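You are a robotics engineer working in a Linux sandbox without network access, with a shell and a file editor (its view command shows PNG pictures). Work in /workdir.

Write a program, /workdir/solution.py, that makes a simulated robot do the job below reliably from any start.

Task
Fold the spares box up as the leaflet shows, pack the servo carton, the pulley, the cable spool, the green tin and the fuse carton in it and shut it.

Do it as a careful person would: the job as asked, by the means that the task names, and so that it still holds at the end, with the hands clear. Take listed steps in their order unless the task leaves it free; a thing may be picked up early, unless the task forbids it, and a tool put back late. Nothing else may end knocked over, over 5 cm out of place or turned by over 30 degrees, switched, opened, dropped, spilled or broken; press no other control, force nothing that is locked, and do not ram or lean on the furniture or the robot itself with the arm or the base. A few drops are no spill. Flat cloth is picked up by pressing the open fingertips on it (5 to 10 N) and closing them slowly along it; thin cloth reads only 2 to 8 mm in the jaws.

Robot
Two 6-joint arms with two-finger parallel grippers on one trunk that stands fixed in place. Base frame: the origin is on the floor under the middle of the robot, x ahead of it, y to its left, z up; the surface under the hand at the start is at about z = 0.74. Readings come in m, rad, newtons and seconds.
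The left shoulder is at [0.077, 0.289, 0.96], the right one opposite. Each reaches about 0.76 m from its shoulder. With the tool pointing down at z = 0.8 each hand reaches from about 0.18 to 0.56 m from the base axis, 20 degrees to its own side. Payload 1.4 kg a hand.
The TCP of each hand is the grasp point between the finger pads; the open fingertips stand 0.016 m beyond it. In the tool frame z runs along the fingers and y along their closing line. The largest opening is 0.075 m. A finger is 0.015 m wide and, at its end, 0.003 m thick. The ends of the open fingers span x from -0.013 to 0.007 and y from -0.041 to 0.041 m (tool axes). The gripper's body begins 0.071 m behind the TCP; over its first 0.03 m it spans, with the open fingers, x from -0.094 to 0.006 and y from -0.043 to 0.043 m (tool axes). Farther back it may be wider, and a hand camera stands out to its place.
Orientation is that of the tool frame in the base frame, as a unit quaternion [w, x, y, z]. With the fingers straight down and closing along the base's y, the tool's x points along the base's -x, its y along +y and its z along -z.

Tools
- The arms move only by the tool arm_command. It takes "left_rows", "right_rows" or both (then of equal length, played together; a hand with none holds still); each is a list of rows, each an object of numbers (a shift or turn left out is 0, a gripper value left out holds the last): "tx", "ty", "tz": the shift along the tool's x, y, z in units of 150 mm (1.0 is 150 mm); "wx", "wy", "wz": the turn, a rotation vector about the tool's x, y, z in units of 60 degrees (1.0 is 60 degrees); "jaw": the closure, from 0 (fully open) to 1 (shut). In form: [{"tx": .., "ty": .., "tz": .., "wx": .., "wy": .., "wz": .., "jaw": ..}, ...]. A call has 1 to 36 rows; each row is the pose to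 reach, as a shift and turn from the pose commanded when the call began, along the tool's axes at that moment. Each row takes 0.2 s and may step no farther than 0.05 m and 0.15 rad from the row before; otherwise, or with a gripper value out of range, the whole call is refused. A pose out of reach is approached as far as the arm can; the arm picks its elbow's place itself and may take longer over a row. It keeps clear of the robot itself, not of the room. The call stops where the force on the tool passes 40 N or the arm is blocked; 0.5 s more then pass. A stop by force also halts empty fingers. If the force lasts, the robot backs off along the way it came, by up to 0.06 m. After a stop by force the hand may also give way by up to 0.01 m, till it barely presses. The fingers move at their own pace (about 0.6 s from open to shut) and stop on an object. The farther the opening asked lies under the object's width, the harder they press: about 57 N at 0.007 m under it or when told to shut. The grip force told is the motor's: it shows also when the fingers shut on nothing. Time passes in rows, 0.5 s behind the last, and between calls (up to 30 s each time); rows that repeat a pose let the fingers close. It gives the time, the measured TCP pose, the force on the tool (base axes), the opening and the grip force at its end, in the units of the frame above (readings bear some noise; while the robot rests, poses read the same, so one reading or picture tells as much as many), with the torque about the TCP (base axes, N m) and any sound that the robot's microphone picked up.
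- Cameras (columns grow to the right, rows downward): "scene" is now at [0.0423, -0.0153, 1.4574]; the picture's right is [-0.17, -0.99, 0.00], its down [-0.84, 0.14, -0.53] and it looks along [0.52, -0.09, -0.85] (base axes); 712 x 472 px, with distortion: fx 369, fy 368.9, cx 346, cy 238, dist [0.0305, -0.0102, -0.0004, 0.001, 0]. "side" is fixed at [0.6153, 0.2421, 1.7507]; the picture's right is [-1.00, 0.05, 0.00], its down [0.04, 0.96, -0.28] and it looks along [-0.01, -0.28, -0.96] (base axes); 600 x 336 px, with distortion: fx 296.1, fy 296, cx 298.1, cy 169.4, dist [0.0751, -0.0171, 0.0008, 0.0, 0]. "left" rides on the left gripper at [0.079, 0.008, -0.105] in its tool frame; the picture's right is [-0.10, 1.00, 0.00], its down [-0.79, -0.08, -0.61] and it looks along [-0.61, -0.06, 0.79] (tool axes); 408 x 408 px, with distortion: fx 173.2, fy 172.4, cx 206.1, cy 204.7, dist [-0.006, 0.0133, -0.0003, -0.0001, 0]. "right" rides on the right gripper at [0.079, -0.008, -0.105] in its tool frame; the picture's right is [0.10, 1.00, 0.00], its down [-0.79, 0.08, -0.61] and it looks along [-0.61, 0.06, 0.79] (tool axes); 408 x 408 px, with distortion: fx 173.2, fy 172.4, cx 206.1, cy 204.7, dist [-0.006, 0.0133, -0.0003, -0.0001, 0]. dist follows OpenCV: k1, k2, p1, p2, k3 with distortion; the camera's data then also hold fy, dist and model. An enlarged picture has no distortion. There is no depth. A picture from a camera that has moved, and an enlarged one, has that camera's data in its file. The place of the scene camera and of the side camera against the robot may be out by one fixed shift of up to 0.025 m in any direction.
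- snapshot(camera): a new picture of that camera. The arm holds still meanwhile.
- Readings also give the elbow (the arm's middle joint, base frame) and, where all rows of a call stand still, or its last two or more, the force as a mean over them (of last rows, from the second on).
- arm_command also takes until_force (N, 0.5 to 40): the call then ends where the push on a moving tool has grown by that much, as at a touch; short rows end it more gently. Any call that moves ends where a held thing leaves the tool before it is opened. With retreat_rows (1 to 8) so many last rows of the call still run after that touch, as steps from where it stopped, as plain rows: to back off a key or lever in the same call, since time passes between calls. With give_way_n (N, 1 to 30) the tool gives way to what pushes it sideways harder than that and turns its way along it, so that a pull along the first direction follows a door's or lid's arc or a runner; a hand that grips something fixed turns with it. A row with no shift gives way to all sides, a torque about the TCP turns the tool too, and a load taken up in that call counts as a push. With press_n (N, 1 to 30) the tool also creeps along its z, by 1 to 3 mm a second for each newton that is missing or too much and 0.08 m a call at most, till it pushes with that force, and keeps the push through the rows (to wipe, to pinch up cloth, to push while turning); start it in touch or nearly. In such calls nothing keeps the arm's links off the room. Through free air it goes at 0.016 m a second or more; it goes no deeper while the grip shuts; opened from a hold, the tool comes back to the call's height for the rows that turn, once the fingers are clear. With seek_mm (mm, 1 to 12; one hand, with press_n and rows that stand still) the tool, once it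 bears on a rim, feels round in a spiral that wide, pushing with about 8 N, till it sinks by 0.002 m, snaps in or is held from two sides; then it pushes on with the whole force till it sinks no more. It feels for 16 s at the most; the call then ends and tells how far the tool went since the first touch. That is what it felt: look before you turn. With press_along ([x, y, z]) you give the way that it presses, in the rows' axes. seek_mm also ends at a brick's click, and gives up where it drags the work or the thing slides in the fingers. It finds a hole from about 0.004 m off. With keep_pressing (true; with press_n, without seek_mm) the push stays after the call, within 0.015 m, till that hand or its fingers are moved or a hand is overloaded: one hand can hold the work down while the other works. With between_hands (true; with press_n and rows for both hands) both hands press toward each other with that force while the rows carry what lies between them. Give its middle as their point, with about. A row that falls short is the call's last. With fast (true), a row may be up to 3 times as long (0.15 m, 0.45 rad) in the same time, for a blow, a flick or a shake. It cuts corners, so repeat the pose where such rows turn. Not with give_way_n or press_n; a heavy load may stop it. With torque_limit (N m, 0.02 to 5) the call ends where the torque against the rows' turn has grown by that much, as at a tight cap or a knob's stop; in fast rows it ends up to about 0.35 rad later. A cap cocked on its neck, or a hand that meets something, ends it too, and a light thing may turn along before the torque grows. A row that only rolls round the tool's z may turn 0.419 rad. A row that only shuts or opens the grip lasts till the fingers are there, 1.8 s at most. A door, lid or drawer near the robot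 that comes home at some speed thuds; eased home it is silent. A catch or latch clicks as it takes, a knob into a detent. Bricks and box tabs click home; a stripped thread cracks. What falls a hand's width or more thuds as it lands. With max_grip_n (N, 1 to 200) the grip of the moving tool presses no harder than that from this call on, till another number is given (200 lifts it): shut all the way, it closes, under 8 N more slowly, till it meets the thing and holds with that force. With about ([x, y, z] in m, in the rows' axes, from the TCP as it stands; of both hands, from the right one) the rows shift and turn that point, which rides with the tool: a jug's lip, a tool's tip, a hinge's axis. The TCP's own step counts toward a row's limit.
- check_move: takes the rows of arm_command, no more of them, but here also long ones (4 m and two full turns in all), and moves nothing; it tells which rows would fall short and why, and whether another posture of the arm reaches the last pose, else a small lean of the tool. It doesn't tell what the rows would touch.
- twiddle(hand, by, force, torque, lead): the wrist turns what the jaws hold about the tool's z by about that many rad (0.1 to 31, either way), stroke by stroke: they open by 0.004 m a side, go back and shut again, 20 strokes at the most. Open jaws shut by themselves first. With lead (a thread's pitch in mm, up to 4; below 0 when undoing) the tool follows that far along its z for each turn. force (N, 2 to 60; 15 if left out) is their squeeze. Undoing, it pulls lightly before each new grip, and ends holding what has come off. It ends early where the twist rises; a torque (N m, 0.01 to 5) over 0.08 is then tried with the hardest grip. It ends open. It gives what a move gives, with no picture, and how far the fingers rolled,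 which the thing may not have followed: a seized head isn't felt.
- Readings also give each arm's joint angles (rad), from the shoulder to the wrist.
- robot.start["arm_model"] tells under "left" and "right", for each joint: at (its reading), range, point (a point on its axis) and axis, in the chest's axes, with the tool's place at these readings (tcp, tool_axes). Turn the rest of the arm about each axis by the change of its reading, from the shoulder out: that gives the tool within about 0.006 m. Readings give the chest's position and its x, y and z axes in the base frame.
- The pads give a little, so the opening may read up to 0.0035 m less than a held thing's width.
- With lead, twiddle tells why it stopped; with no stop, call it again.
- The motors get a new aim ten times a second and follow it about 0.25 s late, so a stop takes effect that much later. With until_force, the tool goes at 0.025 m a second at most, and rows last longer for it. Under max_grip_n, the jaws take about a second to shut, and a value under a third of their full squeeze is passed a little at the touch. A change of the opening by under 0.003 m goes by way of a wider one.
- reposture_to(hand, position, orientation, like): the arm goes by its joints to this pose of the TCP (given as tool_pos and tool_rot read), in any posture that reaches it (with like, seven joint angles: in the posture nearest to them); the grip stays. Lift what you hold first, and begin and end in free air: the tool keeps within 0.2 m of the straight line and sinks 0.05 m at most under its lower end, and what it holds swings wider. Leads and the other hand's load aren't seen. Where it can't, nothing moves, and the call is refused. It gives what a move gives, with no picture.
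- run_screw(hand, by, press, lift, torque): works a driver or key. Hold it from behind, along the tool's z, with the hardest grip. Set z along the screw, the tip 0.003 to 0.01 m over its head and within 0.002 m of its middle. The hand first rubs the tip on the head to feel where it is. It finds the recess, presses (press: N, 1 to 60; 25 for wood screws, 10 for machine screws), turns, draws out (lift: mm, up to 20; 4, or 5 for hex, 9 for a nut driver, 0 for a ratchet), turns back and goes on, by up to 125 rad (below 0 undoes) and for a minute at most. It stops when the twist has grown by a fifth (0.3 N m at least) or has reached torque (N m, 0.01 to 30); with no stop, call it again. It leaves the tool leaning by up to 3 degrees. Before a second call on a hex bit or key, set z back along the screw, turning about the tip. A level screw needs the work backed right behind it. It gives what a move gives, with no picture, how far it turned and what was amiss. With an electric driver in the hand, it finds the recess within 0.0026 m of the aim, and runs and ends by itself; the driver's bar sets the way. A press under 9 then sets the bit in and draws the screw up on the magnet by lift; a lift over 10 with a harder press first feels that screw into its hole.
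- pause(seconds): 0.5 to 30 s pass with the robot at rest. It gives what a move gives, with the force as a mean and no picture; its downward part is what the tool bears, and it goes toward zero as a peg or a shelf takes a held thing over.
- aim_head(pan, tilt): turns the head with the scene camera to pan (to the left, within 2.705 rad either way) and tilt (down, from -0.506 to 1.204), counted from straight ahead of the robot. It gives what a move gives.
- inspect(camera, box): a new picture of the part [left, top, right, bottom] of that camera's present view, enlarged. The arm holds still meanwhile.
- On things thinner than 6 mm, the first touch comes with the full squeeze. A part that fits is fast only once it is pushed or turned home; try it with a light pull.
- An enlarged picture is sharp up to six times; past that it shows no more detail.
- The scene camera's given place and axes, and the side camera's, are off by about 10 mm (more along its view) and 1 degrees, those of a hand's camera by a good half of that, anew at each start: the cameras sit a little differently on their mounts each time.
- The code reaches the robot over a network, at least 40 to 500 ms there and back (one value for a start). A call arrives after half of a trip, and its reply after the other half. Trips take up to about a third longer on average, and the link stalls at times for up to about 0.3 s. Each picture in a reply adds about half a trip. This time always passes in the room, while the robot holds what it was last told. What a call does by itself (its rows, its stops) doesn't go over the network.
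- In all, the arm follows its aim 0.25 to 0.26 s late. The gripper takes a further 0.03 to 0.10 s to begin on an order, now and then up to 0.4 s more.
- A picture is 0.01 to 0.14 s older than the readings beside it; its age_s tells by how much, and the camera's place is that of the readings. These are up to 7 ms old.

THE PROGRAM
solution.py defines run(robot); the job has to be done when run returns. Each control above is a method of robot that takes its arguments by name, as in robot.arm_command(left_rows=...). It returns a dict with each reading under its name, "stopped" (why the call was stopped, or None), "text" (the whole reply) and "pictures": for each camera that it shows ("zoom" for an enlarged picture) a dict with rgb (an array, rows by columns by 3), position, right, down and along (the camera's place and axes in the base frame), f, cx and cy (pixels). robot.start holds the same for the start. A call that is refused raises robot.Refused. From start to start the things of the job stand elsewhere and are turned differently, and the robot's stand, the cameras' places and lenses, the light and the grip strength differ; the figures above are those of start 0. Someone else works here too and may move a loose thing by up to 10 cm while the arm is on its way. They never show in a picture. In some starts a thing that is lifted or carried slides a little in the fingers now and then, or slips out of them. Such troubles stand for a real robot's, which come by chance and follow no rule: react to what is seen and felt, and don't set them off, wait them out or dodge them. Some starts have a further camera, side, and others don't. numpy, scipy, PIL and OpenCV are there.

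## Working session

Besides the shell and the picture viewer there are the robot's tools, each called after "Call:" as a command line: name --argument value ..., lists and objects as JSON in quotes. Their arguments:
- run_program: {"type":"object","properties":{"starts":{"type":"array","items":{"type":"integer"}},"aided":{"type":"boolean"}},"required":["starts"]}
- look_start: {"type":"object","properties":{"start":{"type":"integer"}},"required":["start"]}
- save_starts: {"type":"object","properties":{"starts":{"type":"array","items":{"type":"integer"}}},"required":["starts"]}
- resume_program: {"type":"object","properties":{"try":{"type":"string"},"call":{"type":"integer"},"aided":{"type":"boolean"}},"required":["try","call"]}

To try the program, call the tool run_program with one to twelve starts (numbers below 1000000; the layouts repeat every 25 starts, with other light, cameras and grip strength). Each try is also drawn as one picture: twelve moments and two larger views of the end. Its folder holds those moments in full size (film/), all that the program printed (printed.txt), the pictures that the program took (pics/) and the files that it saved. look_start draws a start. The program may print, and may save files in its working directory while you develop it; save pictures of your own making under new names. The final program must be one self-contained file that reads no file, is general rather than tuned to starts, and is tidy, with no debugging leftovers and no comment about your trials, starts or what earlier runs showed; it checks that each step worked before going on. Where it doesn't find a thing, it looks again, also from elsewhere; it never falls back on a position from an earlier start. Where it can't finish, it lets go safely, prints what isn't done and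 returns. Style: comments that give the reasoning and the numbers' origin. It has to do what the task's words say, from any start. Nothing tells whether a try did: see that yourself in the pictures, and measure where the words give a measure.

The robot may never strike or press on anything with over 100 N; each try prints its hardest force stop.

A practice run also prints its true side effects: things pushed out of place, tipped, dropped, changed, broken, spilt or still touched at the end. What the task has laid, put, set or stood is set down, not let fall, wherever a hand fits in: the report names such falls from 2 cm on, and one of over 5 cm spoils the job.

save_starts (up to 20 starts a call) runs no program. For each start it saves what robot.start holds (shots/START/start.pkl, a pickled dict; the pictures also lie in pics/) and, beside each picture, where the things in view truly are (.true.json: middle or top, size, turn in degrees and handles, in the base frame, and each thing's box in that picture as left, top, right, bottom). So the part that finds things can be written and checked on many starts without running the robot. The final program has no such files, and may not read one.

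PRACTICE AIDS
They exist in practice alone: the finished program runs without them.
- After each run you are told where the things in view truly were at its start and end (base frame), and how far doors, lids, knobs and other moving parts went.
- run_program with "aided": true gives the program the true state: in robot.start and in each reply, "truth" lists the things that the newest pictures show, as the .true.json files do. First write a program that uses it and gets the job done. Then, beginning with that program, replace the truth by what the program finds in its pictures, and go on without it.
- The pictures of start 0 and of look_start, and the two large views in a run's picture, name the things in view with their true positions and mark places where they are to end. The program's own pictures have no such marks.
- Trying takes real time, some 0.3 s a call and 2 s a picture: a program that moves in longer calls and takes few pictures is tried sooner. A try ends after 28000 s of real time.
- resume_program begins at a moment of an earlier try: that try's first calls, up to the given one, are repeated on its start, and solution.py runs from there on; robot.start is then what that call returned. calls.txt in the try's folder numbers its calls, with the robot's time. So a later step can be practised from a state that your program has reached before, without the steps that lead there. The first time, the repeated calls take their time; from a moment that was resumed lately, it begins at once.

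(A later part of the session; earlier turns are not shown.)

```bash
cd /workdir/dev; cat > lg.sh <<'E'
#!/bin/sh
# lg.sh run_start [width] [from pattern]
cat /workdir/runs/$1/log.txt | grep -v '^   box\|^blank\|^  File\|^    [a-z]' | sed 's/  */ /g' | awk "/${3:-.}/{p=1} p" | cut -c1-${2:-170}
E
for s in 4 16 5 20; do echo "--- $s"; ./lg.sh 067_start$s 175 '^saved floor' | head -52; done
```

```text
--- 4
saved floor after call 398
place (440 -260 140) (4) evals 44 cost 164
 fit right 336 0.91 b28(2)
403 holds at(111 30 23) lag(0 0 -1) w2.1 F(-0 -0 1) box (525 -180 742 124 0) 
404 slid 5/5 at(80 174 24) lag(-2 4 -2) w2.1 F(1 -1 2) box (439 -257 742 140 0) 
 fit right 338 0.95 b30(2)
== lid right 6 cost 3.4 [(np.float64(7.2), 0)] t 1187
shut (0, 60, array([-42., 0., 0.]), array([10.6, 10.6, -0. ])) (84 -71 52) (2 8 6) (-6 6 -6) {'left back ear': 89, 'right back ear': 82, 'floor': 0, 'back': 32, 'left wing': 9
 fit left 437 1.0 lbe87(1) b29(1) lw96(2) l2(2)
413 holds at(86 -73 49) lag(-2 2 3) w0.0 F(1 1 11) 
 fit right 211 0.91 b32(3) rw95(1) f67(4) l-2(3)
424 swing at(130 165) lag(2 8 -2) F(2 1) box(-1 4 1 0) l6.4 hinge(94 45) f69.2 at(122 185) tip(92 204) r-13 gap-14.7 
426 swing at(82 173) lag(2 10 -2) F(1 -0) box(-1 4 1 1) l7.5 hinge(83 49) f69.2 at(71 191) tip(38 202) r-19 gap-15.5 
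428 swing at(53 168) lag(1 9 -2) F(2 1) box(-1 4 1 0) l15.1 hinge(80 47) f69.2 at(41 185) tip(6 187) r-16 gap-19.1 
430 swing at(29 155) lag(0 7 -0) F(2 0) box(-1 4 1 0) l26.7 hinge(79 48) f69.2 at(13 174) tip(-22 170) r-20 gap-23.4 
432 swing at(8 138) lag(-2 5 1) F(2 2) box(-1 4 1 0) l40.2 hinge(80 47) f69.2 at(-14 155) tip(-47 143) r-20 gap-26.9 
434 swing at(-12 118) lag(-1 6 1) F(3 1) box(-1 4 1 0) l53.8 hinge(80 47) f69.2 at(-36 130) tip(-66 111) r-19 gap-27.5 
439 low at(-22 100) lag(0 0 0) F(2 2) box(-1 2 1 0) l64.3 hinge(78 46) f69.2 at(-52 107) tip(-78 84) r-23 gap-29.4 stopped in row 2 (left hand): the arm was blocked; the comma
444 tuck 1 at(-42 109) lag(-0 0 0) F(2 0) box(-11 -25 15 0) l59.0 hinge(48 46) f69.1 at(-70 119) tip(-98 97) r-21 gap-29.0 
446 tuck 2 at(-51 107) lag(-2 -6 0) F(2 0) box(-13 -32 19 0) l60.7 hinge(40 46) f69.1 at(-78 115) tip(-105 92) r-21 gap-27.8 
448 tuck 3 at(-57 103) lag(-2 -5 -1) F(-1 2) box(-14 -36 21 0) l62.9 hinge(36 46) f69.1 at(-84 110) tip(-109 86) r-20 gap-28.5 
451 tuck 4 at(-69 95) lag(-1 0 0) F(-1 0) box(-19 -45 26 0) l67.2 hinge(24 46) f69.1 at(-96 101) tip(-117 73) r-16 gap-29.8 
453 tuck 5 at(-61 86) lag(-2 -7 2) F(-1 2) box(-18 -43 26 0) l71.2 hinge(25 46) f69.1 at(-96 91) tip(-117 63) r-21 gap-36.8 
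455 tuck 6 at(-41 79) lag(-5 -25 -1) F(1 1) box(-17 -38 27 0) b90.5 l73.5 hinge(29 46) f69.1 at(-92 86) tip(-111 56) r-26 gap-51.9 
460 tuck 7 at(-61 72) lag(-4 -6 -4) F(-1 0) box(-20 -56 32 0) b90.5 l76.7 hinge(8 46) f69.0 at(-110 78) tip(-127 47) r-22 gap-51.0 
462 tuck 8 at(-65 66) lag(-4 -4 -9) F(4 1) box(-21 -56 32 0) b90.5 l80.1 hinge(8 46) f66.1 at(-112 70) tip(-129 39) r-23 gap-48.9 
464 tuck 9 at(-66 62) lag(-4 -4 -10) F(-0 2) box(-21 -56 32 0) b90.5 l82.1 hinge(7 46) f58.8 at(-112 65) tip(-133 37) r-29 gap-43.6 
467 off at(-118 64) lag(2 38 -12) F(4 1) box(-27 -65 32 0) l82.6 hinge(-1 46) f56.2 at(-120 63) tip(-143 36) r-7 gap-7.1 
470 on top at(-36 73) lag(-0 3 -2) F(-1 1) box(-21 -46 34 0) b85.7 l79.4 hinge(20 46) f56.3 at(-94 83) tip(-119 58) r-38 gap-53.2 
480 home at(-38 51) lag(-1 1 -2) F(-1 14) box(-21 -46 34 0) b87.2 l90.7 hinge(19 46) f11.0 at(-99 52) tip(-134 45) r-62 gap-16.3 
484 left at(-34 89) lag(7 -3 19) F(0 0) box(-21 -51 34 0) b83.9 l70.3 hinge(17 46) f29.3 at(-90 108) tip(-125 106) r-48 gap-24.7 
 fit right 499 0.93 b64(1) f62(4) l62(1)
491 later at(38 180) lag(0 -1 1) F(-0 0) box(5 2 1 0) b62.3 l60.0 hinge(100 41) f31.3 at(23 162) tip(-8 177) r-4 gap17.2 
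494 later at(38 181) lag(0 -0 1) F(0 -0) box(5 2 1 0) b62.3 l60.0 hinge(100 41) f31.4 at(23 162) tip(-8 178) r-3 gap17.4 
FAILED the lid does not stay shut lf=31 l=60 bw=62 box (470 -164 741 154 0)
 fit right 751 0.95 b53(0) f37(0) l54(0)
 fit right 749 0.94 b53(0) f37(0) l54(0)
place (440 -260 140) (-2) evals 119 cost 142
 fit right 409 0.94 b55(2) rw90(1) f36(4) l52(2)
508 holds at(109 1 29) lag(2 -1 -7) w2.1 F(0 0 3) bw=40 l=72 box (471 -168 743 154 1) 
509 slid 6/6 at(91 72 30) lag(4 3 -8) w2.1 F(-0 -2 7) box (443 -259 745 141 2) 
 fit right 349 0.95 b49(1) rw97(4) f37(1) l50(2)
== lid right -2 cost 3.4 [(np.float64(7.2), 0)] t 1416
shut (0, 90, array([-42., 0., 0.]), array([10.6, 10.6, -0. ])) (84 -71 52) (2 8 6) (-6 6 -6) {'left back ear': 89, 'right back ear': 82, 'floor': 0, 'back': 53, 'left wing': 9
 fit left 343 0.94 lbe87(1) b43(1) l55(1)
517 holds at(85 -75 49) lag(-2 4 3) w0.0 F(2 0 12) bw=45 box (444 -259 741 141 0) 
 fit right 85 0.97 b47(2) l52(2)
FAILED the box does not look as it should l=54
CRASH ution.py", line 2960, in run
 {'front': self.front, 'back': self.back, 'floor': self.lay_down, 'lid': self.shut}[name](choice)
<run_path>.Failed: the box does not look as it should

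--- 16
saved floor after call 373
place (440 60 -20) (-0) evals 97 cost 641
 fit left 246 0.89 lbe87(2) b36(1) lw91(2)
378 holds at(110 0 24) lag(2 -0 -2) w2.2 F(0 0 1) 
380 slid 14/19 at(-68 87 22) lag(-3 -1 0) w2.2 F(2 -1 0) box (440 76 742 -71 0) 
 fit left 356 0.91 lbe85(2) b36(1) lw93(2)
 fit left 539 0.74 rbe82(1) b32(1) rw93(2) lw91(4)
388 holds at(-111 1 23) lag(-0 -1 -1) w2.1 F(0 1 1) 
389 slid 5/5 at(-48 -79 24) lag(-2 -6 -2) w2.1 F(1 1 2) box (453 60 742 -20 0) 
 fit left 525 0.86 rbe82(1) b33(1) rw93(2) lw90(4)
== lid left 0 cost 2.7 [(np.float64(4.7), 0)] t 1146
shut (0, -180, array([-10.6, -10.6, 0. ]), array([ 21.2, -21.2, 0. ])) (84 -71 52) (2 8 6) (-6 6 -6) {'left back ear': 84, 'right back ear': 88, 'floor': 0, 'back': 37, 'flap'
 fit right 539 0.97 lbe86(1) b33(1) lw94(3) l2(2)
397 holds at(84 -75 44) lag(-1 4 8) w0.0 F(0 -1 17) 
 fit left 583 0.97 lbe75(4) b34(1) rw94(2) lw93(0) l3(1)
407 swing at(128 161) lag(2 7 6) F(1 1) box(6 2 0 0) b73.1 l4.8 hinge(92 45) f61.8 at(122 184) tip(95 207) r-19 gap-17.2 
409 swing at(79 168) lag(4 7 7) F(1 -1) box(6 2 0 0) b86.7 l6.9 hinge(81 47) f61.8 at(71 190) tip(39 205) r-15 gap-20.6 
411 swing at(52 166) lag(6 3 3) F(2 -0) box(6 2 0 1) b90.6 l12.7 hinge(77 49) f61.7 at(42 188) tip(8 196) r-13 gap-22.4 
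413 swing at(30 157) lag(7 0 2) F(1 1) box(6 2 0 0) b90.6 l24.2 hinge(78 48) f61.7 at(17 177) tip(-18 179) r-11 gap-22.5 
415 swing at(6 142) lag(6 1 1) F(1 1) box(6 2 0 0) b90.6 l38.4 hinge(78 47) f61.7 at(-13 158) tip(-47 150) r-12 gap-23.2 
417 swing at(-13 120) lag(5 3 2) F(-0 1) box(6 2 0 0) b90.6 l53.2 hinge(78 47) f61.7 at(-37 131) tip(-69 116) r-20 gap-24.0 
423 low at(-28 99) lag(0 0 1) F(1 1) box(7 1 0 2) l66.0 hinge(76 52) f61.6 at(-57 104) tip(-84 81) r-21 gap-26.8 
429 tuck 1 at(-45 110) lag(1 0 2) F(-1 1) box(7 1 0 3) l64.7 hinge(75 53) f61.6 at(-57 107) tip(-85 85) r-13 gap-9.6 
431 tuck 2 at(-49 111) lag(1 -5 -3) F(2 1) box(6 1 0 3) l64.4 hinge(75 54) f61.6 at(-57 108) tip(-84 85) r-10 gap-7.0 
433 tuck 3 at(-56 107) lag(1 -5 -3) F(1 0) box(6 1 0 3) l67.1 hinge(75 54) f61.6 at(-60 102) tip(-86 79) r-8 gap-3.1 
437 tuck 4 at(-68 99) lag(0 -0 -1) F(1 2) box(6 0 0 6) l70.6 hinge(72 61) f60.4 at(-68 94) tip(-92 68) r-6 gap-0.6 
439 tuck 5 at(-55 88) lag(3 -11 1) F(-0 2) box(4 7 -1 0) l74.8 hinge(84 46) f58.7 at(-55 83) tip(-80 58) r-6 gap-1.2 
441 tuck 6 at(-34 82) lag(6 -30 -4) F(-2 2) box(1 29 -1 0) l77.4 hinge(106 47) f58.7 at(-34 77) tip(-58 51) r-6 gap-0.6 
447 tuck 7 at(-66 68) lag(-1 1 0) F(-0 -1) box(-2 43 -2 0) b47.0 
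450 tuck 8 at(-70 66) lag(-4 3 -9) F(0 0) box(-2 43 -2 0) b47.0 
453 tuck 9 at(-70 58) lag(-3 3 -5) F(1 1) box(-2 43 -2 0) b47.0 
 !! 454 left hand out of reach, approached as far as the arm can: row 2 (row 2: the arm would meet the other arm; short by 0.019 m and 0.07 rad)
456 off at(-104 56) lag(-8 37 -3) F(-1 -1) box(-2 43 -2 0) b47.0 
460 on top at(-16 78) lag(5 -19 -6) F(0 -0) box(-2 43 -2 0) b47.0 l42.3 hinge(151 34) 
468 home at(-38 48) lag(-0 0 2) F(-0 1) box(2 28 0 0) b46.6 
472 left at(-43 116) lag(-8 5 -6) F(-0 0) box(2 28 0 0) l41.8 hinge(136 34) f59.0 at(139 177) tip(110 197) r117 gap-157.1 
 fit left 289 0.84 rbe87(2) b43(2) l43(2)
479 later at(-66 180) lag(0 0 1) F(-1 1) box(7 2 -0 0) l41.8 hinge(110 34) f59.0 at(113 177) tip(84 197) r151 gap-102.8 
482 later at(-65 180) lag(0 -0 1) F(-0 0) box(7 2 -0 0) l41.8 hinge(110 34) f59.0 at(113 177) tip(84 197) r150 gap-102.4 
FAILED the lid does not stay shut lf=59 l=42 box (458 87 741 -20 0)
 fit left 797 0.94 lbe85(4) rbe83(2) b43(1) rw94(1) lw94(0) l47(1)
 fit left 794 0.93 lbe86(5) rbe83(2) b43(1) rw94(1) lw94(0) l47(1)
place (440 60 -20) (-10) evals 133 cost 33
 fit left 363 0.8
495 holds at(-109 3 27) lag(-3 -3 -5) w1.9 F(-0 -0 3) bw=39 l=58 box (458 87 750 -21 7) 
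496 slid 2/2 at(-107 -23 27) lag(-2 -8 -5) w1.9 F(0 -0 1) llw=96 box (451 66 749 -20 6) 
 fit left 351 0.75
FAILED no hand can get at the lid l=44 box (451 65 741 -20 0)
CRASH Traceback (most recent call last):
<run_path>.Failed: no hand can get at the lid

--- 5
saved floor after call 392
place (440 -260 140) (1) evals 42 cost 392
 fit right 439 0.92 b17(3) rw94(1)
398 holds at(111 31 22) lag(1 -1 -0) w2.2 F(-0 1 -0) 
399 slid 12/12 at(12 215 22) lag(1 3 -0) w2.2 F(0 -2 2) box (441 -249 748 141 5) 
 fit right 384 0.95 b22(3)
== lid right 1 cost 3.4 [(np.float64(7.2), 0)] t 1229
shut (0, 60, array([-42., 0., 0.]), array([10.6, 10.6, -0. ])) (84 -71 52) (2 8 6) (-6 6 -6) {'right back ear': 78, 'left back ear': 89, 'floor': 0, 'back': 26, 'right wing': 
 fit left 439 0.98 lbe85(1) b30(1) lw93(2) l1(1)
407 holds at(86 -75 49) lag(-2 4 4) w0.0 F(2 -1 12) box (441 -249 741 141 0) 
 fit right 0 0.0
FAILED the box does not look as it should 
 fit right 633 0.99 rbe80(3) b29(1) rw93(2) f60(1) lw92(2) l2(2)
 fit right 636 0.99 rbe81(4) b29(1) rw92(2) f60(1) lw92(2) l1(3)
place (440 -260 140) (-3) evals 44 cost 0
== lid right -3 cost 3.4 [(np.float64(7.2), 0)] t 1272
shut (0, 60, array([-42., 0., 0.]), array([10.6, 10.6, -0. ])) (84 -71 52) (2 8 6) (-6 6 -6) {'right back ear': 81, 'left back ear': 89, 'floor': 0, 'back': 29, 'right wing': 
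 fit left 446 1.0 lbe86(1) b31(1) lw92(2) l-0(1)
424 holds at(85 -74 50) lag(-2 4 3) w0.0 F(3 0 14) 
 fit right 115 0.72 b30(3) rw93(1) f57(3)
434 swing at(133 160) lag(-1 6 2) F(0 0) box(6 -8 2 0) l6.4 hinge(82 44) f60.9 at(111 184) tip(85 207) r-26 gap-6.7 
436 swing at(86 168) lag(-1 6 3) F(1 0) box(6 -8 2 0) l7.5 hinge(72 48) f60.9 at(62 190) tip(30 205) r-25 gap-12.2 
438 swing at(56 164) lag(-1 6 2) F(1 1) box(6 -8 2 0) l14.6 hinge(68 47) f60.9 at(31 185) tip(-3 193) r-32 gap-17.4 
440 swing at(30 153) lag(-1 6 2) F(2 1) box(6 -8 2 0) l26.8 hinge(68 47) f60.9 at(3 173) tip(-32 175) r-31 gap-20.7 
442 swing at(12 134) lag(-1 1 4) F(1 1) box(6 -8 2 0) l39.4 hinge(68 47) f60.9 at(-24 156) tip(-59 150) r-34 gap-29.9 
444 swing at(-6 115) lag(-1 1 5) F(2 1) box(6 -7 2 0) l53.4 hinge(68 47) f60.9 at(-47 131) tip(-79 116) r-35 gap-36.5 
449 low at(-17 96) lag(0 0 0) F(0 0) box(6 -10 2 0) l64.5 hinge(66 46) f60.8 at(-64 107) tip(-92 85) r-36 gap-41.4 stopped in row 2 (left hand): the force on the tool passed i
454 tuck 1 at(-42 109) lag(0 0 0) F(0 0) box(-2 -44 16 0) l56.9 hinge(30 47) f60.8 at(-85 124) tip(-117 108) r-34 gap-35.4 
456 tuck 2 at(-51 108) lag(-2 -6 -0) F(2 2) box(-3 -46 18 0) l58.8 hinge(26 46) f60.8 at(-91 120) tip(-120 100) r-32 gap-36.4 
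458 tuck 3 at(-57 104) lag(-1 -6 -2) F(0 1) box(-4 -51 20 0) l60.7 hinge(21 46) f60.8 at(-97 115) tip(-126 96) r-33 gap-34.1 
463 tuck 4 at(-71 94) lag(-0 1 3) F(0 0) box(-8 -60 25 0) l66.6 hinge(9 46) f60.8 at(-110 102) tip(-137 80) r-30 gap-35.5 
465 tuck 5 at(-51 89) lag(-3 -17 -2) F(1 1) box(-7 -56 26 0) b90.5 l66.9 hinge(12 46) f60.7 at(-107 101) tip(-134 78) r-40 gap-49.7 
467 tuck 6 at(-28 83) lag(-6 -39 -5) F(-1 2) box(-7 -49 28 0) b90.5 l68.5 hinge(19 46) f60.6 at(-100 98) tip(-125 74) r-47 gap-64.1 
472 tuck 7 at(-57 76) lag(-7 -10 -8) F(3 1) box(-4 -86 43 0) b90.5 l70.5 hinge(-31 46) f60.5 at(-129 93) tip(-152 66) r-38 gap-71.8 
474 tuck 8 at(-60 68) lag(-7 -9 -11) F(1 1) box(-6 -87 43 0) b90.5 l75.8 hinge(-32 46) f60.5 at(-133 80) tip(-153 51) r-37 gap-71.9 
476 tuck 9 at(-63 62) lag(-7 -7 -9) F(1 2) box(-6 -89 44 0) b90.5 l80.6 hinge(-34 46) f60.5 at(-136 69) tip(-153 38) r-33 gap-73.4 
479 off at(-131 64) lag(1 51 -11) F(4 1) box(-7 -157 69 0) b90.5 l79.0 hinge(-131 46) f55.4 at(-180 72) tip(-191 39) r-9 gap-56.9 
482 on top at(-36 75) lag(-0 3 -4) F(-0 1) box(7 -115 69 0) l71.0 hinge(-86 46) f55.4 at(-133 107) tip(-150 76) r-23 gap-106.6 
491 home at(-37 51) lag(-2 -1 -3) F(-1 12) box(3 -114 70 0) l88.9 hinge(-86 46) f34.1 at(-135 57) tip(-152 26) r-45 gap-95.4 
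495 left at(-41 91) lag(7 3 18) F(-0 1) box(8 -121 68 0) l62.0 hinge(-88 46) f48.0 at(-131 134) tip(-164 120) r-69 gap-78.4 
 fit right 473 0.82 lbe90(1) b53(1) lw77(3) l60(1)
502 later at(68 180) lag(-1 -0 1) F(-0 -0) box(6 -11 2 0) b55.9 l57.3 hinge(91 39) f48.7 at(34 170) tip(1 182) r-25 gap14.7 
505 later at(68 180) lag(-1 0 1) F(-0 0) box(6 -11 2 0) b55.8 l57.3 hinge(91 39) f48.7 at(34 170) tip(1 182) r-24 gap14.9 
FAILED the lid does not stay shut lf=49 l=57 bw=56 box (485 -94 741 -176 0)
CRASH Traceback (most recent call last):
 {'front': self.front, 'back': self.back, 'floor': self.lay_down, 'lid': self.shut}[name](choice)
<run_path>.Failed: the lid does not stay shut

--- 20
saved floor after call 414
place (440 -260 140) (5) evals 55 cost 548
 fit right 446 0.83 rbe80(1) b37(1)
419 holds at(-110 29 22) lag(-1 1 -0) w2.5 F(1 0 0) 
421 slid 15/15 at(98 -55 21) lag(2 2 1) w2.5 F(1 0 1) box (423 -276 742 137 0) 
 fit right 444 0.93 b31(1)
== lid right 6 cost 3.4 [(np.float64(7.2), 0)] t 1303
shut (0, 90, array([-42., 0., 0.]), array([10.6, 10.6, -0. ])) (84 -71 52) (2 8 6) (-6 6 -6) {'right back ear': 77, 'left back ear': 89, 'floor': 0, 'back': 31, 'right wing': 
 fit left 417 0.96 lbe88(1) b35(1) lw95(3) l2(1)
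429 holds at(86 -73 49) lag(-3 2 3) w0.0 F(-1 0 10) 
 fit right 0 0.0
FAILED the box does not look as it should 
 fit right 658 0.95 rbe82(3) b32(1) rw96(1) f69(2) lw97(1) l6(2)
 fit right 660 0.96 rbe84(3) b32(1) rw96(1) f69(2) lw97(1) l5(2)
place (440 -260 140) (1) evals 61 cost 0
== lid right 1 cost 3.4 [(np.float64(7.2), 0)] t 1349
shut (0, 60, array([-42., 0., 0.]), array([10.6, 10.6, -0. ])) (84 -71 52) (2 8 6) (-6 6 -6) {'right back ear': 84, 'left back ear': 89, 'floor': 0, 'back': 32, 'right wing': 
 fit left 423 0.98 lbe88(1) b34(1) lw96(2) l2(1)
446 holds at(87 -72 49) lag(-3 1 3) w0.0 F(2 -0 12) 
 fit right 204 0.97 b35(3) rw97(1) f70(2) l2(3)
455 swing at(132 163) lag(1 7 -1) F(0 0) box(2 26 -2 0) l5.1 hinge(115 45) f69.6 at(140 186) tip(110 204) r1 gap-26.1 
457 swing at(86 172) lag(1 6 -1) F(1 0) box(2 26 -2 1) l6.6 hinge(104 50) f69.6 at(93 192) tip(59 202) r-2 gap-23.8 
459 swing at(56 168) lag(0 5 -2) F(1 2) box(2 26 -2 1) l14.6 hinge(101 50) f69.6 at(61 187) tip(26 189) r1 gap-22.2 
461 swing at(32 156) lag(0 4 -1) F(1 0) box(2 26 -2 1) l26.5 hinge(101 49) f69.6 at(35 175) tip(0 171) r-1 gap-21.2 
463 swing at(10 140) lag(0 3 -1) F(-0 1) box(2 26 -2 1) l39.5 hinge(101 49) f69.6 at(8 157) tip(-25 144) r-1 gap-21.0 
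465 swing at(-8 119) lag(0 2 -0) F(3 0) box(2 26 -2 1) l52.8 hinge(102 48) f69.6 at(-14 132) tip(-43 113) r-3 gap-18.2 
471 low at(-27 99) lag(0 2 0) F(1 1) box(1 17 -1 0) l64.5 hinge(93 46) f69.6 at(-36 107) tip(-60 81) r-5 gap-17.6 
477 tuck 1 at(-42 109) lag(0 0 0) F(-0 1) box(-7 -7 11 0) l58.9 hinge(68 46) f69.6 at(-53 120) tip(-79 97) r-6 gap-19.3 
479 tuck 2 at(-49 109) lag(-1 -8 -2) F(1 0) box(-10 -12 14 0) l58.9 hinge(63 46) f69.6 at(-56 119) tip(-84 98) r-5 gap-16.2 
481 tuck 3 at(-54 104) lag(-1 -8 -3) F(4 0) box(-11 -14 15 0) l61.8 hinge(59 46) f69.6 at(-63 113) tip(-89 89) r-6 gap-17.6 
484 tuck 4 at(-69 94) lag(-1 1 1) F(1 1) box(-16 -25 21 0) l67.1 hinge(48 46) f69.6 at(-76 101) tip(-100 75) r-4 gap-15.3 
486 tuck 5 at(-65 87) lag(-1 -3 0) F(-0 1) box(-16 -24 21 0) l70.0 hinge(48 46) f69.6 at(-79 94) tip(-100 66) r-7 gap-20.0 
488 tuck 6 at(-46 78) lag(-4 -20 0) F(-0 2) box(-13 -13 22 0) b90.5 l74.4 hinge(57 46) f69.5 at(-71 84) tip(-91 55) r-13 gap-29.3 
493 tuck 7 at(-68 71) lag(1 1 -2) F(0 0) box(-22 -40 28 0) b90.5 l76.7 hinge(27 46) f69.5 at(-96 78) tip(-114 48) r-12 gap-33.7 
495 tuck 8 at(-71 64) lag(1 2 -7) F(3 1) box(-23 -42 29 0) b90.5 l80.4 hinge(25 46) f65.0 at(-98 69) tip(-117 39) r-14 gap-31.1 
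497 tuck 9 at(-72 60) lag(0 2 -8) F(1 3) box(-23 -42 29 0) b90.6 l82.9 hinge(25 46) f54.8 at(-99 63) tip(-120 35) r-18 gap-29.6 
500 off at(-124 60) lag(5 44 -8) F(3 1) box(-33 -98 51 0) b90.5 l82.6 hinge(-50 46) f56.3 at(-140 64) tip(-157 33) r-8 gap-22.5 
FAILED the right arm cannot reach [ 499. -192. 842.] l=83 lf=56 bw=90 box (530 -206 741 -170 0)
CRASH ine 2279, in do
 {'front': self.front, 'back': self.back, 'floor': self.lay_down, 'lid': self.shut}[name](choice)
<run_path>.Failed: the right arm cannot reach [ 499. -192. 842.]
```

```bash
cd /workdir/dev; cat p5_plan.py; grep -n "PANELS" -A22 p2_box.py | head -60
```

```text
# ---------------------------------------------------------------- room to move
# The hand as balls (x, y, z, radius) in the tool's frame, measured on pictures of it. A finger is a
# wedge, 68 mm long and 98 mm wide at its root; y counts from its pad.

FINGER_BALLS = np.array([[-10, 6, -38, 14], [-5, 14, -70, 14], [-32, 12, -62, 17], [-58, 14, -72, 16], [-84, 14, -76, 16]], float)
BODY_BALLS = np.array([[-16, 24, -92, 24], [-16, -24, -92, 24], [-76, 24, -92, 24], [-76, -24, -92, 24], [-46, 0, -132, 32],
                       [-46, 0, -182, 36], [15, 0, -135, 9], [50, 0, -135, 9], [85, 0, -132, 20]], float)
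HAND_BALLS = np.concatenate([FINGER_BALLS, FINGER_BALLS * [1, -1, 1, 1], BODY_BALLS])
OPENS = np.repeat([0.5, -0.5, 0.0], [5, 5, 9])
RADII = np.r_[HAND_BALLS[:, 3], 36, 36, [46] * 5]
# The shut fingers' two outer faces over their first 40 mm.
NOSE = np.array([[5 - part * (10 + 0.85 * d), s * (3 + 0.3 * d), -d] for d in np.arange(0, 41, 2.0)
                 for part in (0, 0.33, 0.67, 1) for s in (1, -1)])
# Room (mm) that is all a move could wish for, and the least that it may have.
AMPLE, TIGHT = 25.0, 6.0


def hand_balls(T, jaw):
    return apply_each(T, HAND_BALLS[:, :3] + np.asarray(jaw)[..., None, None] * OPENS[:, None] * EY)


def arm_balls(hand, q, jaw):
    """The middles of the balls of hand, wrist motor and forearm; RADII go with them."""
    T, p, a = chain(hand, q)
    motor = p[..., 4:5, :] + SIDE[hand] * a[..., 4:5, :] * [[45], [78]]
    forearm = p[..., 3:4, :] + (p[..., 2:3, :] - p[..., 3:4, :]) * np.linspace(0, 1, 5)[:, None]
    return np.concatenate([hand_balls(T, jaw), motor, forearm], -2)


def between(a, b):
    """The least gap between each arm in a and any arm in b (arrays of arm_balls)."""
    b = b.reshape(-1, len(RADII), 3)
    gaps = cdist(a.reshape(-1, 3), b.reshape(-1, 3)) - np.tile(RADII, len(b))
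    return (gaps.min(1).reshape(a.shape[:-1]) - RADII).min(-1)


class Sweep:
    """The space that a hand takes up at these tool poses."""

    def __init__(self, poses, jaw):
        self.middles = cKDTree(hand_balls(np.array(poses), jaw).reshape(-1, 3))

    def distance(self, points):
        return self.middles.query(points, distance_upper_bound=60)[0] - 32


def other(hand):
    return 'right' if hand == 'left' else 'left'


def parked(hand):
    """Beside the work, out of the scene camera's view of it and of the other hand's way."""
    return pose([250, 280, 960] if hand == 'left' else [230, -480, 970], axes(-UP, [-1, 0, 0]))


PARKED = {hand: arm_balls(hand, joints_for(hand, parked(hand)), 75) for hand in SIDE}


def box_points(angles, without=(), also=()):
    """A search tree of points on the panels that stand off the table, at these angles and any further sets."""
    found = [np.zeros((1, 3)) - 1000]
    for poses, (k, name) in itertools.product(map(panel_poses, (angles, *also)), enumerate(PANELS)):
        if name not in without:
            rim = RIM[RIM_OWNER == k][::5]
            points = apply(poses[name], np.concatenate([rim.mean(0) + (rim - rim.mean(0)) * s for s in (1, 0.7, 0.35)]))
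            found.append(points[points[:, 2] > 8])
    return cKDTree(np.concatenate(found))


class Way:
    """One way to do a move: its keys in the box frame, a cost for being unusual, and the caller's details."""

    def __init__(self, keys, cost=0.0, hands=tuple(SIDE), **details):
        self.keys, self.cost, self.hands = keys, cost, hands
        self.__dict__.update(details)


class Ways:
    """The ways to do one move that keep the hand clear of the box's own walls, cheapest first."""

    def __init__(self, ways, walls, during=slice(None)):
        """For a helping hand, 'during' tells at which of the working hand's keys it is there."""
        self.during = during
        ways = sorted(ways, key=lambda way: way.cost)
        T = np.array([[key.T for key in way.keys] for way in ways]).reshape(len(ways), -1 if ways else 1, 4, 4)
        jaw = np.array([[key.jaw for key in way.keys] for way in ways], float).reshape(T.shape[:2])
        balls = hand_balls(T, jaw)
        clear = (np.minimum(walls.query(balls, distance_upper_bound=60)[0], balls[..., 2]) + 8 - HAND_BALLS[:, 3]).min((1, 2))
        keep = np.nonzero(clear >= TIGHT)[0]
        self.ways, self.T, self.jaw = [ways[i] for i in keep], T[keep], jaw[keep]
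        self.load = np.array([[key.load for key in way.keys] for way in self.ways])
        self.cost = np.array([way.cost for way in self.ways])
        self.clear = {hand: np.minimum(clear[keep], [AMPLE * (hand in way.hands) for way in self.ways]) for hand in SIDE}

    def margins(self, model, room, boxes):
        """The least room of each way at each box pose, or without a room only what the joints leave.

        0.01 rad of joint range counts as 1.5 mm. A hand may bear down only where there is table.
        """
        margin = np.tile(self.clear[model.hand], (len(boxes), 1))
        # Most ways are out of reach at most places, so each key is tried only where the ones before it passed.
        for k in range(self.T.shape[1]):
            b, w = np.nonzero(margin >= TIGHT)
            margin[b, w] = np.minimum(margin[b, w], 150 * model.slack(model.joints_for(boxes[b] @ self.T[w, k - 1])))
        b, w = np.nonzero(margin >= TIGHT)
        if len(b):
            T = boxes[b, None] @ self.T[w]
            q = model.joints_for(T)
            sent = self.sent(model, q, boxes[b], w)
            # The controller takes an arm for blocked if it stays about 0.12 m or 0.4 rad from its aim.
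            aim = model.foot(model.x) @ chain(model.hand, sent + model.x[:6])[0]
            turn = np.arccos(np.clip(((aim * T)[..., :3, :3].sum((-1, -2)) - 1) / 2, -1, 1))
            strain = np.maximum(np.linalg.norm((aim - T)[..., :3, 3], axis=-1), 310 * turn)
            left = [150 * slack(sent) + TIGHT, 1.5 * (112 - strain) + TIGHT]
            if room is not None:
                balls = arm_balls(model.hand, q, self.jaw[w])
                left += [room.margin(balls), between(balls, PARKED[other(model.hand)]) - 12,
                         (from_body(arm_balls(model.hand, sent, self.jaw[w])) - RADII).min(-1) + TIGHT,
                         np.where(self.load[w, :, 2] < -7, on_map(room.support, T[..., :3, 3]) + 15, AMPLE)]
            margin[b, w] = np.minimum(margin[b, w], np.min(left, axis=(0, 2)))
        return margin

    def sent(self, model, q, boxes, which):
        """The postures that are sent for these ways. They lie well beyond the true ones, and the controller checks them."""
        turn = np.swapaxes(boxes[..., :3, :3], -1, -2)
        return q - model.x[:6] + Arm.spring(model.hand, q, self.load[which, :, :3] @ turn, self.load[which, :, 3:] @ turn)

    def scores(self, model, room, boxes):
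        """The best score at each box pose: a way's least room less its cost.

        The ways are taken in batches, cheapest first, and only where they could still do better.
        """
        best = np.full(len(boxes), -np.inf)
        for first in range(0, len(self.ways), 24):
            some = self.only(np.argsort(self.cost, kind='stable')[first:first + 24])
            open_ = np.nonzero(best < min((some.clear[model.hand] - some.cost).max(), 21) - 1)[0]
            for part in np.array_split(open_, 1 + len(open_) * some.jaw.size // 20000):
                margins = some.margins(model, room, boxes[part])
                best[part] = np.maximum(best[part], np.where(margins >= TIGHT, margins - some.cost, -np.inf).max(1))
        return best

    def only(self, which):
        some = copy.copy(self)
        some.ways, some.clear = [self.ways[i] for i in which], {hand: clear[which] for hand, clear in self.clear.items()}
        some.T, some.jaw, some.load, some.cost = self.T[which], self.jaw[which], self.load[which], self.cost[which]
        return some

    def balls(self, model, box, which):
        """The arm's balls as they truly are, and as the controller takes them to be."""
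        q = model.joints_for(box @ self.T[which])
        return [arm_balls(model.hand, joints, self.jaw[which]) for joints in (q, self.sent(model, q, box, which))]


class Choice:
    def __init__(self, score, hand, way, helps=()):
        self.score, self.hand, self.way, self.helps = score, hand, way, helps


def choose(rig, room, box, ways, helps=()):
    """The best hand and way at this box pose, with a way for each thing that the other hand has to do meanwhile.

    The score is the least room less the costs. Returns None if nothing leaves TIGHT.
    """
    best = None
    for hand, arm in rig.arms.items():
        margin, model, offers = ways.margins(arm.model, room, box[None])[0], rig[other(hand)].model, []
        order = [i for i in np.argsort(ways.cost - margin, kind='stable') if margin[i] >= TIGHT]
        for task in helps if order else ():
            left = task.margins(model, room, box[None])[0]
            free = np.nonzero(left >= TIGHT)[0]
            free = free[np.argsort((task.cost - left)[free], kind='stable')]
            # The cheapest ways are much alike, so some of the rest go with them.
            free = np.r_[free[:90], free[90::1 + len(free) // 90]]
            if not len(free):
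                order = []
                break
            offers.append((task.only(free), left[free], task.balls(model, box, free)))
        for i in order[:12]:
            score, picked = margin[i] - ways.cost[i], []
            if best and score <= best.score:
                break
            for task, left, balls in offers:
                # The controller itself keeps the arms about 8 mm further apart than the balls do.
                true, sent = (own[task.during] for own in ways.balls(arm.model, box, i))
                apart = np.minimum(between(balls[0], true).min(-1) - 4, between(balls[1][:, -1], sent) - 8)
                both = np.minimum(np.minimum(left, margin[i]), apart)
                scores = np.where(both >= TIGHT, both - ways.cost[i] - task.cost, -np.inf)
                score, picked = min(score, scores.max()), picked + [task.ways[scores.argmax()]]
            if score > (best.score if best else -np.inf):
                best = Choice(score, hand, ways.ways[i], picked)
    return best


def route(rig, room, hand, goal, jaw, walls=None):
    """Tool poses that take a hand to a goal through free air, straight in its joints or by one detour.

    walls(points) gives the distance to the box. A thing is carried low, so that it has not far to fall if it slips.
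    """
    arm, partner, load = rig[hand], rig[other(hand)], rig[hand].load
    a, b = arm.model.joints_for(arm.key.T), arm.model.joints_for(goal)
    standing = arm_balls(partner.hand, partner.model.joints_for(partner.at), partner.width)

    def margin(q):
        balls, tips = arm_balls(hand, q, jaw), apply_each(chain(hand, q)[0], np.zeros((1, 3)) if load is None else load)
        room_left = np.minimum(np.minimum(room.margin(balls), between(balls, standing) - 8), 150 * arm.model.slack(q) + 10)
        tip_room = np.minimum(tips[..., 2] - TABLE_Z, room.distance(tips))
        if walls is not None:
            room_left = np.minimum(room_left, (walls(balls) + 8 - RADII).min(-1))
            tip_room = np.minimum(tip_room, walls(tips))
        return np.minimum(room_left, tip_room.min(-1) - jaw / 4 - 5 if load is None else 2 * tip_room.min(-1))

    # Near its ends a route need have no more room than the ends themselves.
    s = np.linspace(0, 1, 13)[1:, None]
    ends = margin(np.array([a, b]))
    wanted = np.minimum(AMPLE, np.minimum(ends[0] - 2 + 3 * np.arange(24), ends[1] - 2 + 3 * np.arange(24)[::-1]))
    rng, best = np.random.default_rng(0), None
    for count, width in ((1, 0.0), (60, 0.12), (150, 0.3), (400, 0.55)):
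        part = rng.uniform(0.1, 0.9, (count, 1)) if width else np.array([[0.5]])
        via = a + part * (b - a) + rng.normal(size=(count, 6)) * width * [1, 1, 1, 1, 1, 2]
        q = np.concatenate([a + s * (via - a)[:, None], via[:, None] + s * (b - via)[:, None]], 1)
        lack = np.maximum(wanted - margin(q), 0).max(1)
        length = np.linalg.norm(via - a, axis=1) + np.linalg.norm(b - via, axis=1)
        i = np.argmin(lack + length)
        if best is None or lack[i] < best[0]:
            best = lack[i], q[i]
        if best[0] < 1:
            break
    if best[0] > AMPLE - TIGHT:
        raise Failed(f'the {hand} hand has no clear way to {np.round(goal[:3, 3])}')
    steps = int(np.clip(np.abs(np.diff(best[1], axis=0)).max(1).sum() / 0.26, 1, 12))
    return list(arm.model.foot(arm.model.x) @ chain(hand, best[1][np.linspace(-1, 23, 2 * steps + 1)[1:].round().astype(int)])[0])


def travel(rig, room, hand, key, walls=None):
    arm = rig[hand]
    arm.trim = np.zeros(6)
    jaw = arm.key.jaw if key.jaw is None else key.jaw
    for attempt in range(2):
        if attempt and arm.load is not None:
            break
        if attempt:
            rig.jump(hand, arm.at)
        if not rig.move(hand, *[Key(T, jaw) for T in route(rig, room, hand, key.T, max(jaw, arm.width), walls)],
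                        step=40.0, turn=7.5, hold=1):
            if arm.adrift:
                rig.jump(hand, key.T)
            return
    raise Failed(f'the {hand} hand met something on its way')


# ---------------------------------------------------------------- where to put the box
# No one place on the table suits all folds, so the box is slid about between them. These are the places
# (x, y, yaw) that are considered; every second one along each axis is tried for working at.

PLACES = np.stack(np.meshgrid(np.arange(200.0, 561, 20), np.arange(-340.0, 261, 20), np.arange(-180.0, 180, 10), indexing='ij'), -1)
# Points of the box that have to stay over the table, and by how much.
FEET, FOOTING = np.array([[0.0, 0, 0], [-90, 110, 0], [90, 110, 0], [0, 240, 0]]), np.array([40.0, -15, -15, 0])


def outline(*shapes):
    """Points on the rims of all panels, for each of these sets of angles."""
    found = []
    for angles in shapes:
        poses = panel_poses(angles)
        found += [apply(poses[name], np.concatenate([mid_plane(PANELS[name][3]), RIM[RIM_OWNER == k][::45]])) for k, name in enumerate(PANELS)]
    found = np.concatenate(found)
    return found[np.unique(np.round(found / 12), axis=0, return_index=True)[1]]


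def box_margin(room, boxes, points):
    """The room that the box itself has; it may come closer to things than a hand, as a touch is harmless."""
    footing = (on_map(room.support, apply_each(boxes, FEET)) - FOOTING).min(-1)
    points = apply_each(boxes, points)
    gaps = np.min([space.distance(points).min(-1) for space in (room, *room.reserved)], axis=0)
    return np.minimum(np.minimum(gaps + 8, footing), AMPLE)


class Step:
    """A move as it is planned: its ways, those of the helping hand, and the box's shapes on the way."""

    def __init__(self, ways, *shapes, helps=()):
        self.ways, self.helps, self.points = ways, helps, outline(*shapes)

    def shuffled(self, failures):
        """Upsets the order of the ways after a failure, so that the same one isn't tried over and over."""
        rng = np.random.default_rng(failures)
        for ways in (self.ways, *self.helps):
            ways.cost = ways.cost + rng.uniform(0, 3 * failures, len(ways.cost))
        return self

    def choose(self, rig, room, box):
        margin = box_margin(room, box, self.points)
        choice = choose(rig, room, box, self.ways, self.helps) if margin > 0 else None
        if choice:
            choice.score -= (AMPLE - margin) / 3
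        return choice

    def hopes(self, rig, room, boxes):
        """What the score can be at best at each box pose, from the joints' ranges alone."""
        margin, hopes = box_margin(room, boxes, self.points), np.full(len(boxes), -np.inf)
        fits = margin > 0
        for hand in SIDE if fits.any() else ():
            scores = self.ways.scores(rig[hand].model, None, boxes[fits])
            for task in self.helps:
                scores = np.minimum(scores, task.scores(rig[other(hand)].model, None, boxes[fits]))
            hopes[fits] = np.maximum(hopes[fits], scores)
        return hopes - (AMPLE - margin) / 3


class Slides:
    """The shortest slides from a box pose to all PLACES. Ten degrees count as 30 mm, and tight spots many times over."""

    def __init__(self, rig, room, box, angles, grips):
        self.start, self.places = np.array([*box[:2, 3], yaw_of(box)]), PLACES.reshape(-1, 3)
        margin = box_margin(room, on_table(*self.places.T), outline(angles))
        free = margin > -10
        reach = np.max([grips.scores(arm.model, room, on_table(*self.places[free].T)) for arm in rig.arms.values()], axis=0)
        margin[free] = np.clip(reach + 4, -30, margin[free])
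        off = self.places - self.start
        first = np.argmin(np.linalg.norm(np.c_[off[:, :2], 3 * wrap(off[:, 2])], axis=1) - margin / 2)
        weight = np.where(margin >= min(3, margin[first]), 1 + np.exp((18 - margin) / 4), np.inf)
        index, edges = np.arange(len(margin)).reshape(PLACES.shape[:3]), []
        padded = np.pad(index, ((1, 1), (1, 1), (0, 0)), mode='edge')
        for i, j, k in itertools.product((-1, 0, 1), repeat=3):
            a, b = index.ravel(), np.roll(padded, (i, j, k), (0, 1, 2))[1:-1, 1:-1].ravel()
            a, b = a[a != b], b[a != b]
            step = self.places[a] - self.places[b]
            edges.append(np.c_[a, b, np.linalg.norm(np.c_[step[:, :2], 3 * wrap(step[:, 2])], axis=1) * (weight[a] + weight[b]) / 2])
        edges = np.concatenate(edges)
        a, b, cost = np.unique(edges[np.isfinite(edges[:, 2])], axis=0).T
        graph = coo_matrix((cost, (a.astype(int), b.astype(int))), shape=(len(margin),) * 2)
        self.cost, self.before = dijkstra(graph.tocsr(), indices=first, return_predecessors=True)

    def stops(self):
        index = np.arange(len(self.cost)).reshape(PLACES.shape[:3])[::2, ::2, ::2].ravel()
        return index[np.isfinite(self.cost[index])]

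    def poses(self, index):
        return on_table(*self.places[index].T)

    def path(self, index):
        """The box poses on the way to a place, with the grid's corners rounded off."""
        chain_ = [index]
        while self.before[chain_[-1]] >= 0:
            chain_.append(self.before[chain_[-1]])
        path = np.vstack([self.start, self.places[chain_[::-1]]])
        path[:, 2] = np.degrees(np.unwrap(np.radians(path[:, 2])))
        for _ in range(2):
            path[1:-1] = (path[:-2] + 2 * path[1:-1] + path[2:]) / 4
        return on_table(*path.T)


class Shifts(Slides):
    """Straight slides without a turn, which is all that fingertips pressed on the flat blank can do."""

    def __init__(self, rig, room, box, angles, grips):
        self.start = np.array([*box[:2, 3], yaw_of(box)])
        self.places = self.start + [(x, y, 0) for x in range(-160, 161, 20) for y in range(-160, 161, 20)]
        points, self.cost = outline(angles), np.linalg.norm(self.places - self.start, axis=1)
        for i in range(len(self.cost)):
            margin = box_margin(room, self.path(i), points)
            reach = max(grips.margins(arm.model, room, self.path(i)).min(0).max() for arm in rig.arms.values())
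            if margin.min() < min(3, margin[0] - 2) or reach < TIGHT:
                self.cost[i] = np.inf

    def stops(self):
        return np.nonzero(np.isfinite(self.cost))[0]

    def path(self, index):
        return on_table(*np.linspace(self.start, self.places[index], 5).T)


def worth(score):
    """What a step's score adds to a place: nothing if it can't be done, and no more beyond an easy 20."""
    return np.where(np.isfinite(score), np.clip(score + 4, 1, 24), 0)


def best_place(rig, room, slides, steps, later, toll):
    """The path to the place that suits these steps best, and the later ones if it can, and their scores there.

    toll is what each mm of sliding takes off a place's worth.
    """
    stops, weights = slides.stops(), np.r_[[1.0] * len(steps), [0.3] * len(later)]
    scores = np.array([step.hopes(rig, room, slides.poses(stops)) for step in steps + later])
    toll, exact = toll * 300 * np.log1p(slides.cost[stops] / 300), np.zeros(scores.shape, bool)
    # The best-looking place is worked out exactly, step by step, till it stays the best.
    while len(stops):
        first = worth(scores[:len(steps)]).max(0)
        value = np.where(first > 0, 2 * first + weights @ worth(scores) - toll, -np.inf)
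        i = value.argmax()
        if np.isinf(value[i]):
            break
        todo = np.nonzero(~exact[:, i] & np.isfinite(scores[:, i]))[0]
        if not len(todo):
            log('place', ints(slides.places[stops[i]]), ints(scores[:, i]), 'evals', exact.sum(), 'cost', round(slides.cost[stops[i]]))
            return slides.path(stops[i]), scores[:len(steps), i]
        choice = (steps + later)[todo[0]].choose(rig, room, slides.poses(stops[i]))
        scores[todo[0], i], exact[todo[0], i] = choice.score if choice else -np.inf, True
    return None, np.array([-np.inf])
41:PANELS = panel_table()
42-SLOTS = [[(43.7, -72.2), (43.7, -67.9), (79.8, -67.9), (79.8, -72.2)],
43-         [(-79.8, -72.2), (-79.8, -67.9), (-43.7, -67.9), (-43.7, -72.2)]]
44-
45-
46-def mid_plane(points):
47-    points = np.asarray(points, float)
48-    return np.c_[points, np.full(len(points), CARD / 2)]
49-
50-
51-def tipped(deg):
52-    """The floor's pose when it is tipped up about the back wall's crease."""
53-    return about([0, HALF_D, CARD / 2], rot(EX, -deg))
54-
55-
56-def panel_poses(angles):
57-    """Where each panel lies in the box frame when the creases stand at these angles (0 is flat).
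58-
59-    The angle 'floor' tips the floor up while the back wall stays as it is.
60-    """
61-    poses = {}
62:    for name, (parent, point, away, _) in PANELS.items():
63-        if parent is None:
64-            poses[name] = tipped(angles.get(name, 0.0))
65-        elif name == 'back':
66-            poses[name] = tipped(-angles.get(name, 0.0))
67-        else:
68-            poses[name] = poses[parent] @ about([*point, CARD / 2], rot([away[1], -away[0], 0], angles.get(name, 0.0)))
69-    return poses
70-
71-
72-def carried_by(name):
73-    """The panel and all that hang on it."""
74:    return [name] + [n for child, p in PANELS.items() if p[0] == name and child != 'back' for n in carried_by(child)]
75-
76-
77-def edge_samples():
78-    """Points 1 mm apart on every panel's rim, with the rim's direction and the panel's number."""
79-    points, along, owner = [], [], []
80:    for k, (name, panel) in enumerate(PANELS.items()):
81-        for outline in [panel[3]] + (SLOTS if name == 'floor' else []):
82-            corners = mid_plane(outline)
83-            for a, b in zip(corners, np.roll(corners, -1, axis=0)):
84-                n = max(1, round(np.linalg.norm(b - a)))
85-                points.append(a + ((np.arange(n) + 0.5) / n)[:, None] * (b - a))
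86-                along.append(np.tile(unit(b - a), (n, 1)))
87-                owner += [k] * n
88-    return np.concatenate(points), np.concatenate(along), np.array(owner)
89-
90-
91-RIM, RIM_ALONG, RIM_OWNER = edge_samples()
92-
93-
94-# ---------------------------------------------------------------- pictures
95-
96-class Picture:
97-    """A camera picture with its lens; 'flat' pixels are those of the same lens without distortion."""
98-
99-    def __init__(self, data):
100-        self.rgb = data['rgb']
```

```bash
cd /workdir/dev; sed -n 1,41p p2_box.py; python3 mm.py 067_start16 4 400 -24 >/dev/null; cat mm.py
```

```text
# ---------------------------------------------------------------- the box
# Box frame: origin on the table under the middle of the floor panel, x to the right, y towards the
# lid. Outlines and creases were measured on the flat blank; the card is 3 mm thick.

CARD = 3.0
HALF_W, HALF_D = 111.5, 76.5


def both_halves(half):
    return half + [(-x, y) for x, y in reversed(half)]


def panel_table():
    """name -> (parent, a point on the crease, direction away from the parent, outline)"""
    table = {
        'floor': (None, (0, HALF_D), (0, -1), both_halves([(HALF_W, -HALF_D), (HALF_W, HALF_D)])),
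        'front': ('floor', (0, -HALF_D), (0, -1), both_halves([(112.7, -121.6), (112.7, -80), (HALF_W, -HALF_D)])),
        'top': ('front', (0, -121.6), (0, -1), both_halves([(108.5, -128.4), (108.5, -121.6)])),
        'inner': ('top', (0, -128.4), (0, -1),
                  both_halves([(44, -172), (45.5, -175), (76.5, -175), (78, -172), (105.8, -172), (108.5, -128.4)])),
        'back': ('floor', (0, HALF_D), (0, 1), both_halves([(HALF_W, HALF_D), (HALF_W, 121.7)])),
        'lid': ('back', (0, 121.7), (0, 1), both_halves([(107.7, 121.7), (107.7, 265)])),
        'flap': ('lid', (0, 265), (0, 1), both_halves([(101.5, 265), (90, 300.2)])),
    }
    right = {
        'side': ('floor', (HALF_W, 0), (1, 0), [(HALF_W, -73.3), (156.5, -73.3), (156.5, 73.3), (HALF_W, 73.3)]),
        'front ear': ('side', (0, -73.3), (0, -1),
                      [(114.5, -132.1), (144.3, -132.1), (154.6, -112.6), (154.6, -73.3), (114.5, -73.3)]),
        'back ear': ('side', (0, 73.3), (0, 1), [(114.7, 73.3), (154.5, 73.3), (154.5, 105.7), (144.3, 126), (114.7, 126)]),
        'wing': ('lid', (107.3, 0), (1, 0), [(107.3, 127.8), (114, 129.4), (122, 134.9), (130, 144), (137, 155),
                                             (143.5, 168.3), (143.5, 243.3), (107.3, 257.3)]),
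    }
    for word, s in (('right ', 1), ('left ', -1)):
        for name, (parent, point, away, outline) in right.items():
            table[word + name] = (word + parent if parent == 'side' else parent, (s * point[0], point[1]),
                                  (s * away[0], away[1]), [(s * x, y) for x, y in outline[::s]])
    return table


PANELS = panel_table()
# mm.py run cols width n1 n2 ... (picture numbers or a-b) -> dev/a.png
import sys,glob,os
from PIL import Image,ImageDraw
d=sorted(glob.glob('/workdir/runs/*'))[-1] if sys.argv[1]=='last' else glob.glob(f'/workdir/runs/{sys.argv[1]}*')[0]
cols,w=int(sys.argv[2]),int(sys.argv[3]);F=sorted(glob.glob(d+'/pics/*.png'),key=lambda f:int(os.path.basename(f).split('_')[0]))
sel=[]
for a in sys.argv[4:]:
    if a[0]=='-': sel+=F[int(a):];continue
    lo,hi=(a.split('-')+[a])[:2] if '-' in a else (a,a)
    sel+=[f for f in F if int(lo)<=int(os.path.basename(f).split('_')[0])<=int(hi)]
if os.path.exists('/workdir/dev/a.png'): os.remove('/workdir/dev/a.png')
ims=[Image.open(f).convert('RGB') for f in sel];h=max(int(i.size[1]*w/i.size[0]) for i in ims)
M=Image.new('RGB',(cols*w,h*((len(ims)+cols-1)//cols)))
for k,(f,i) in enumerate(zip(sel,ims)):
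    i=i.resize((w,int(i.size[1]*w/i.size[0])),Image.LANCZOS);ImageDraw.Draw(i).text((3,3),os.path.basename(f)[:-4],fill=(255,255,0));M.paste(i,(k%cols*w,k//cols*h))
M.save('/workdir/dev/a.png');print(len(sel))
```

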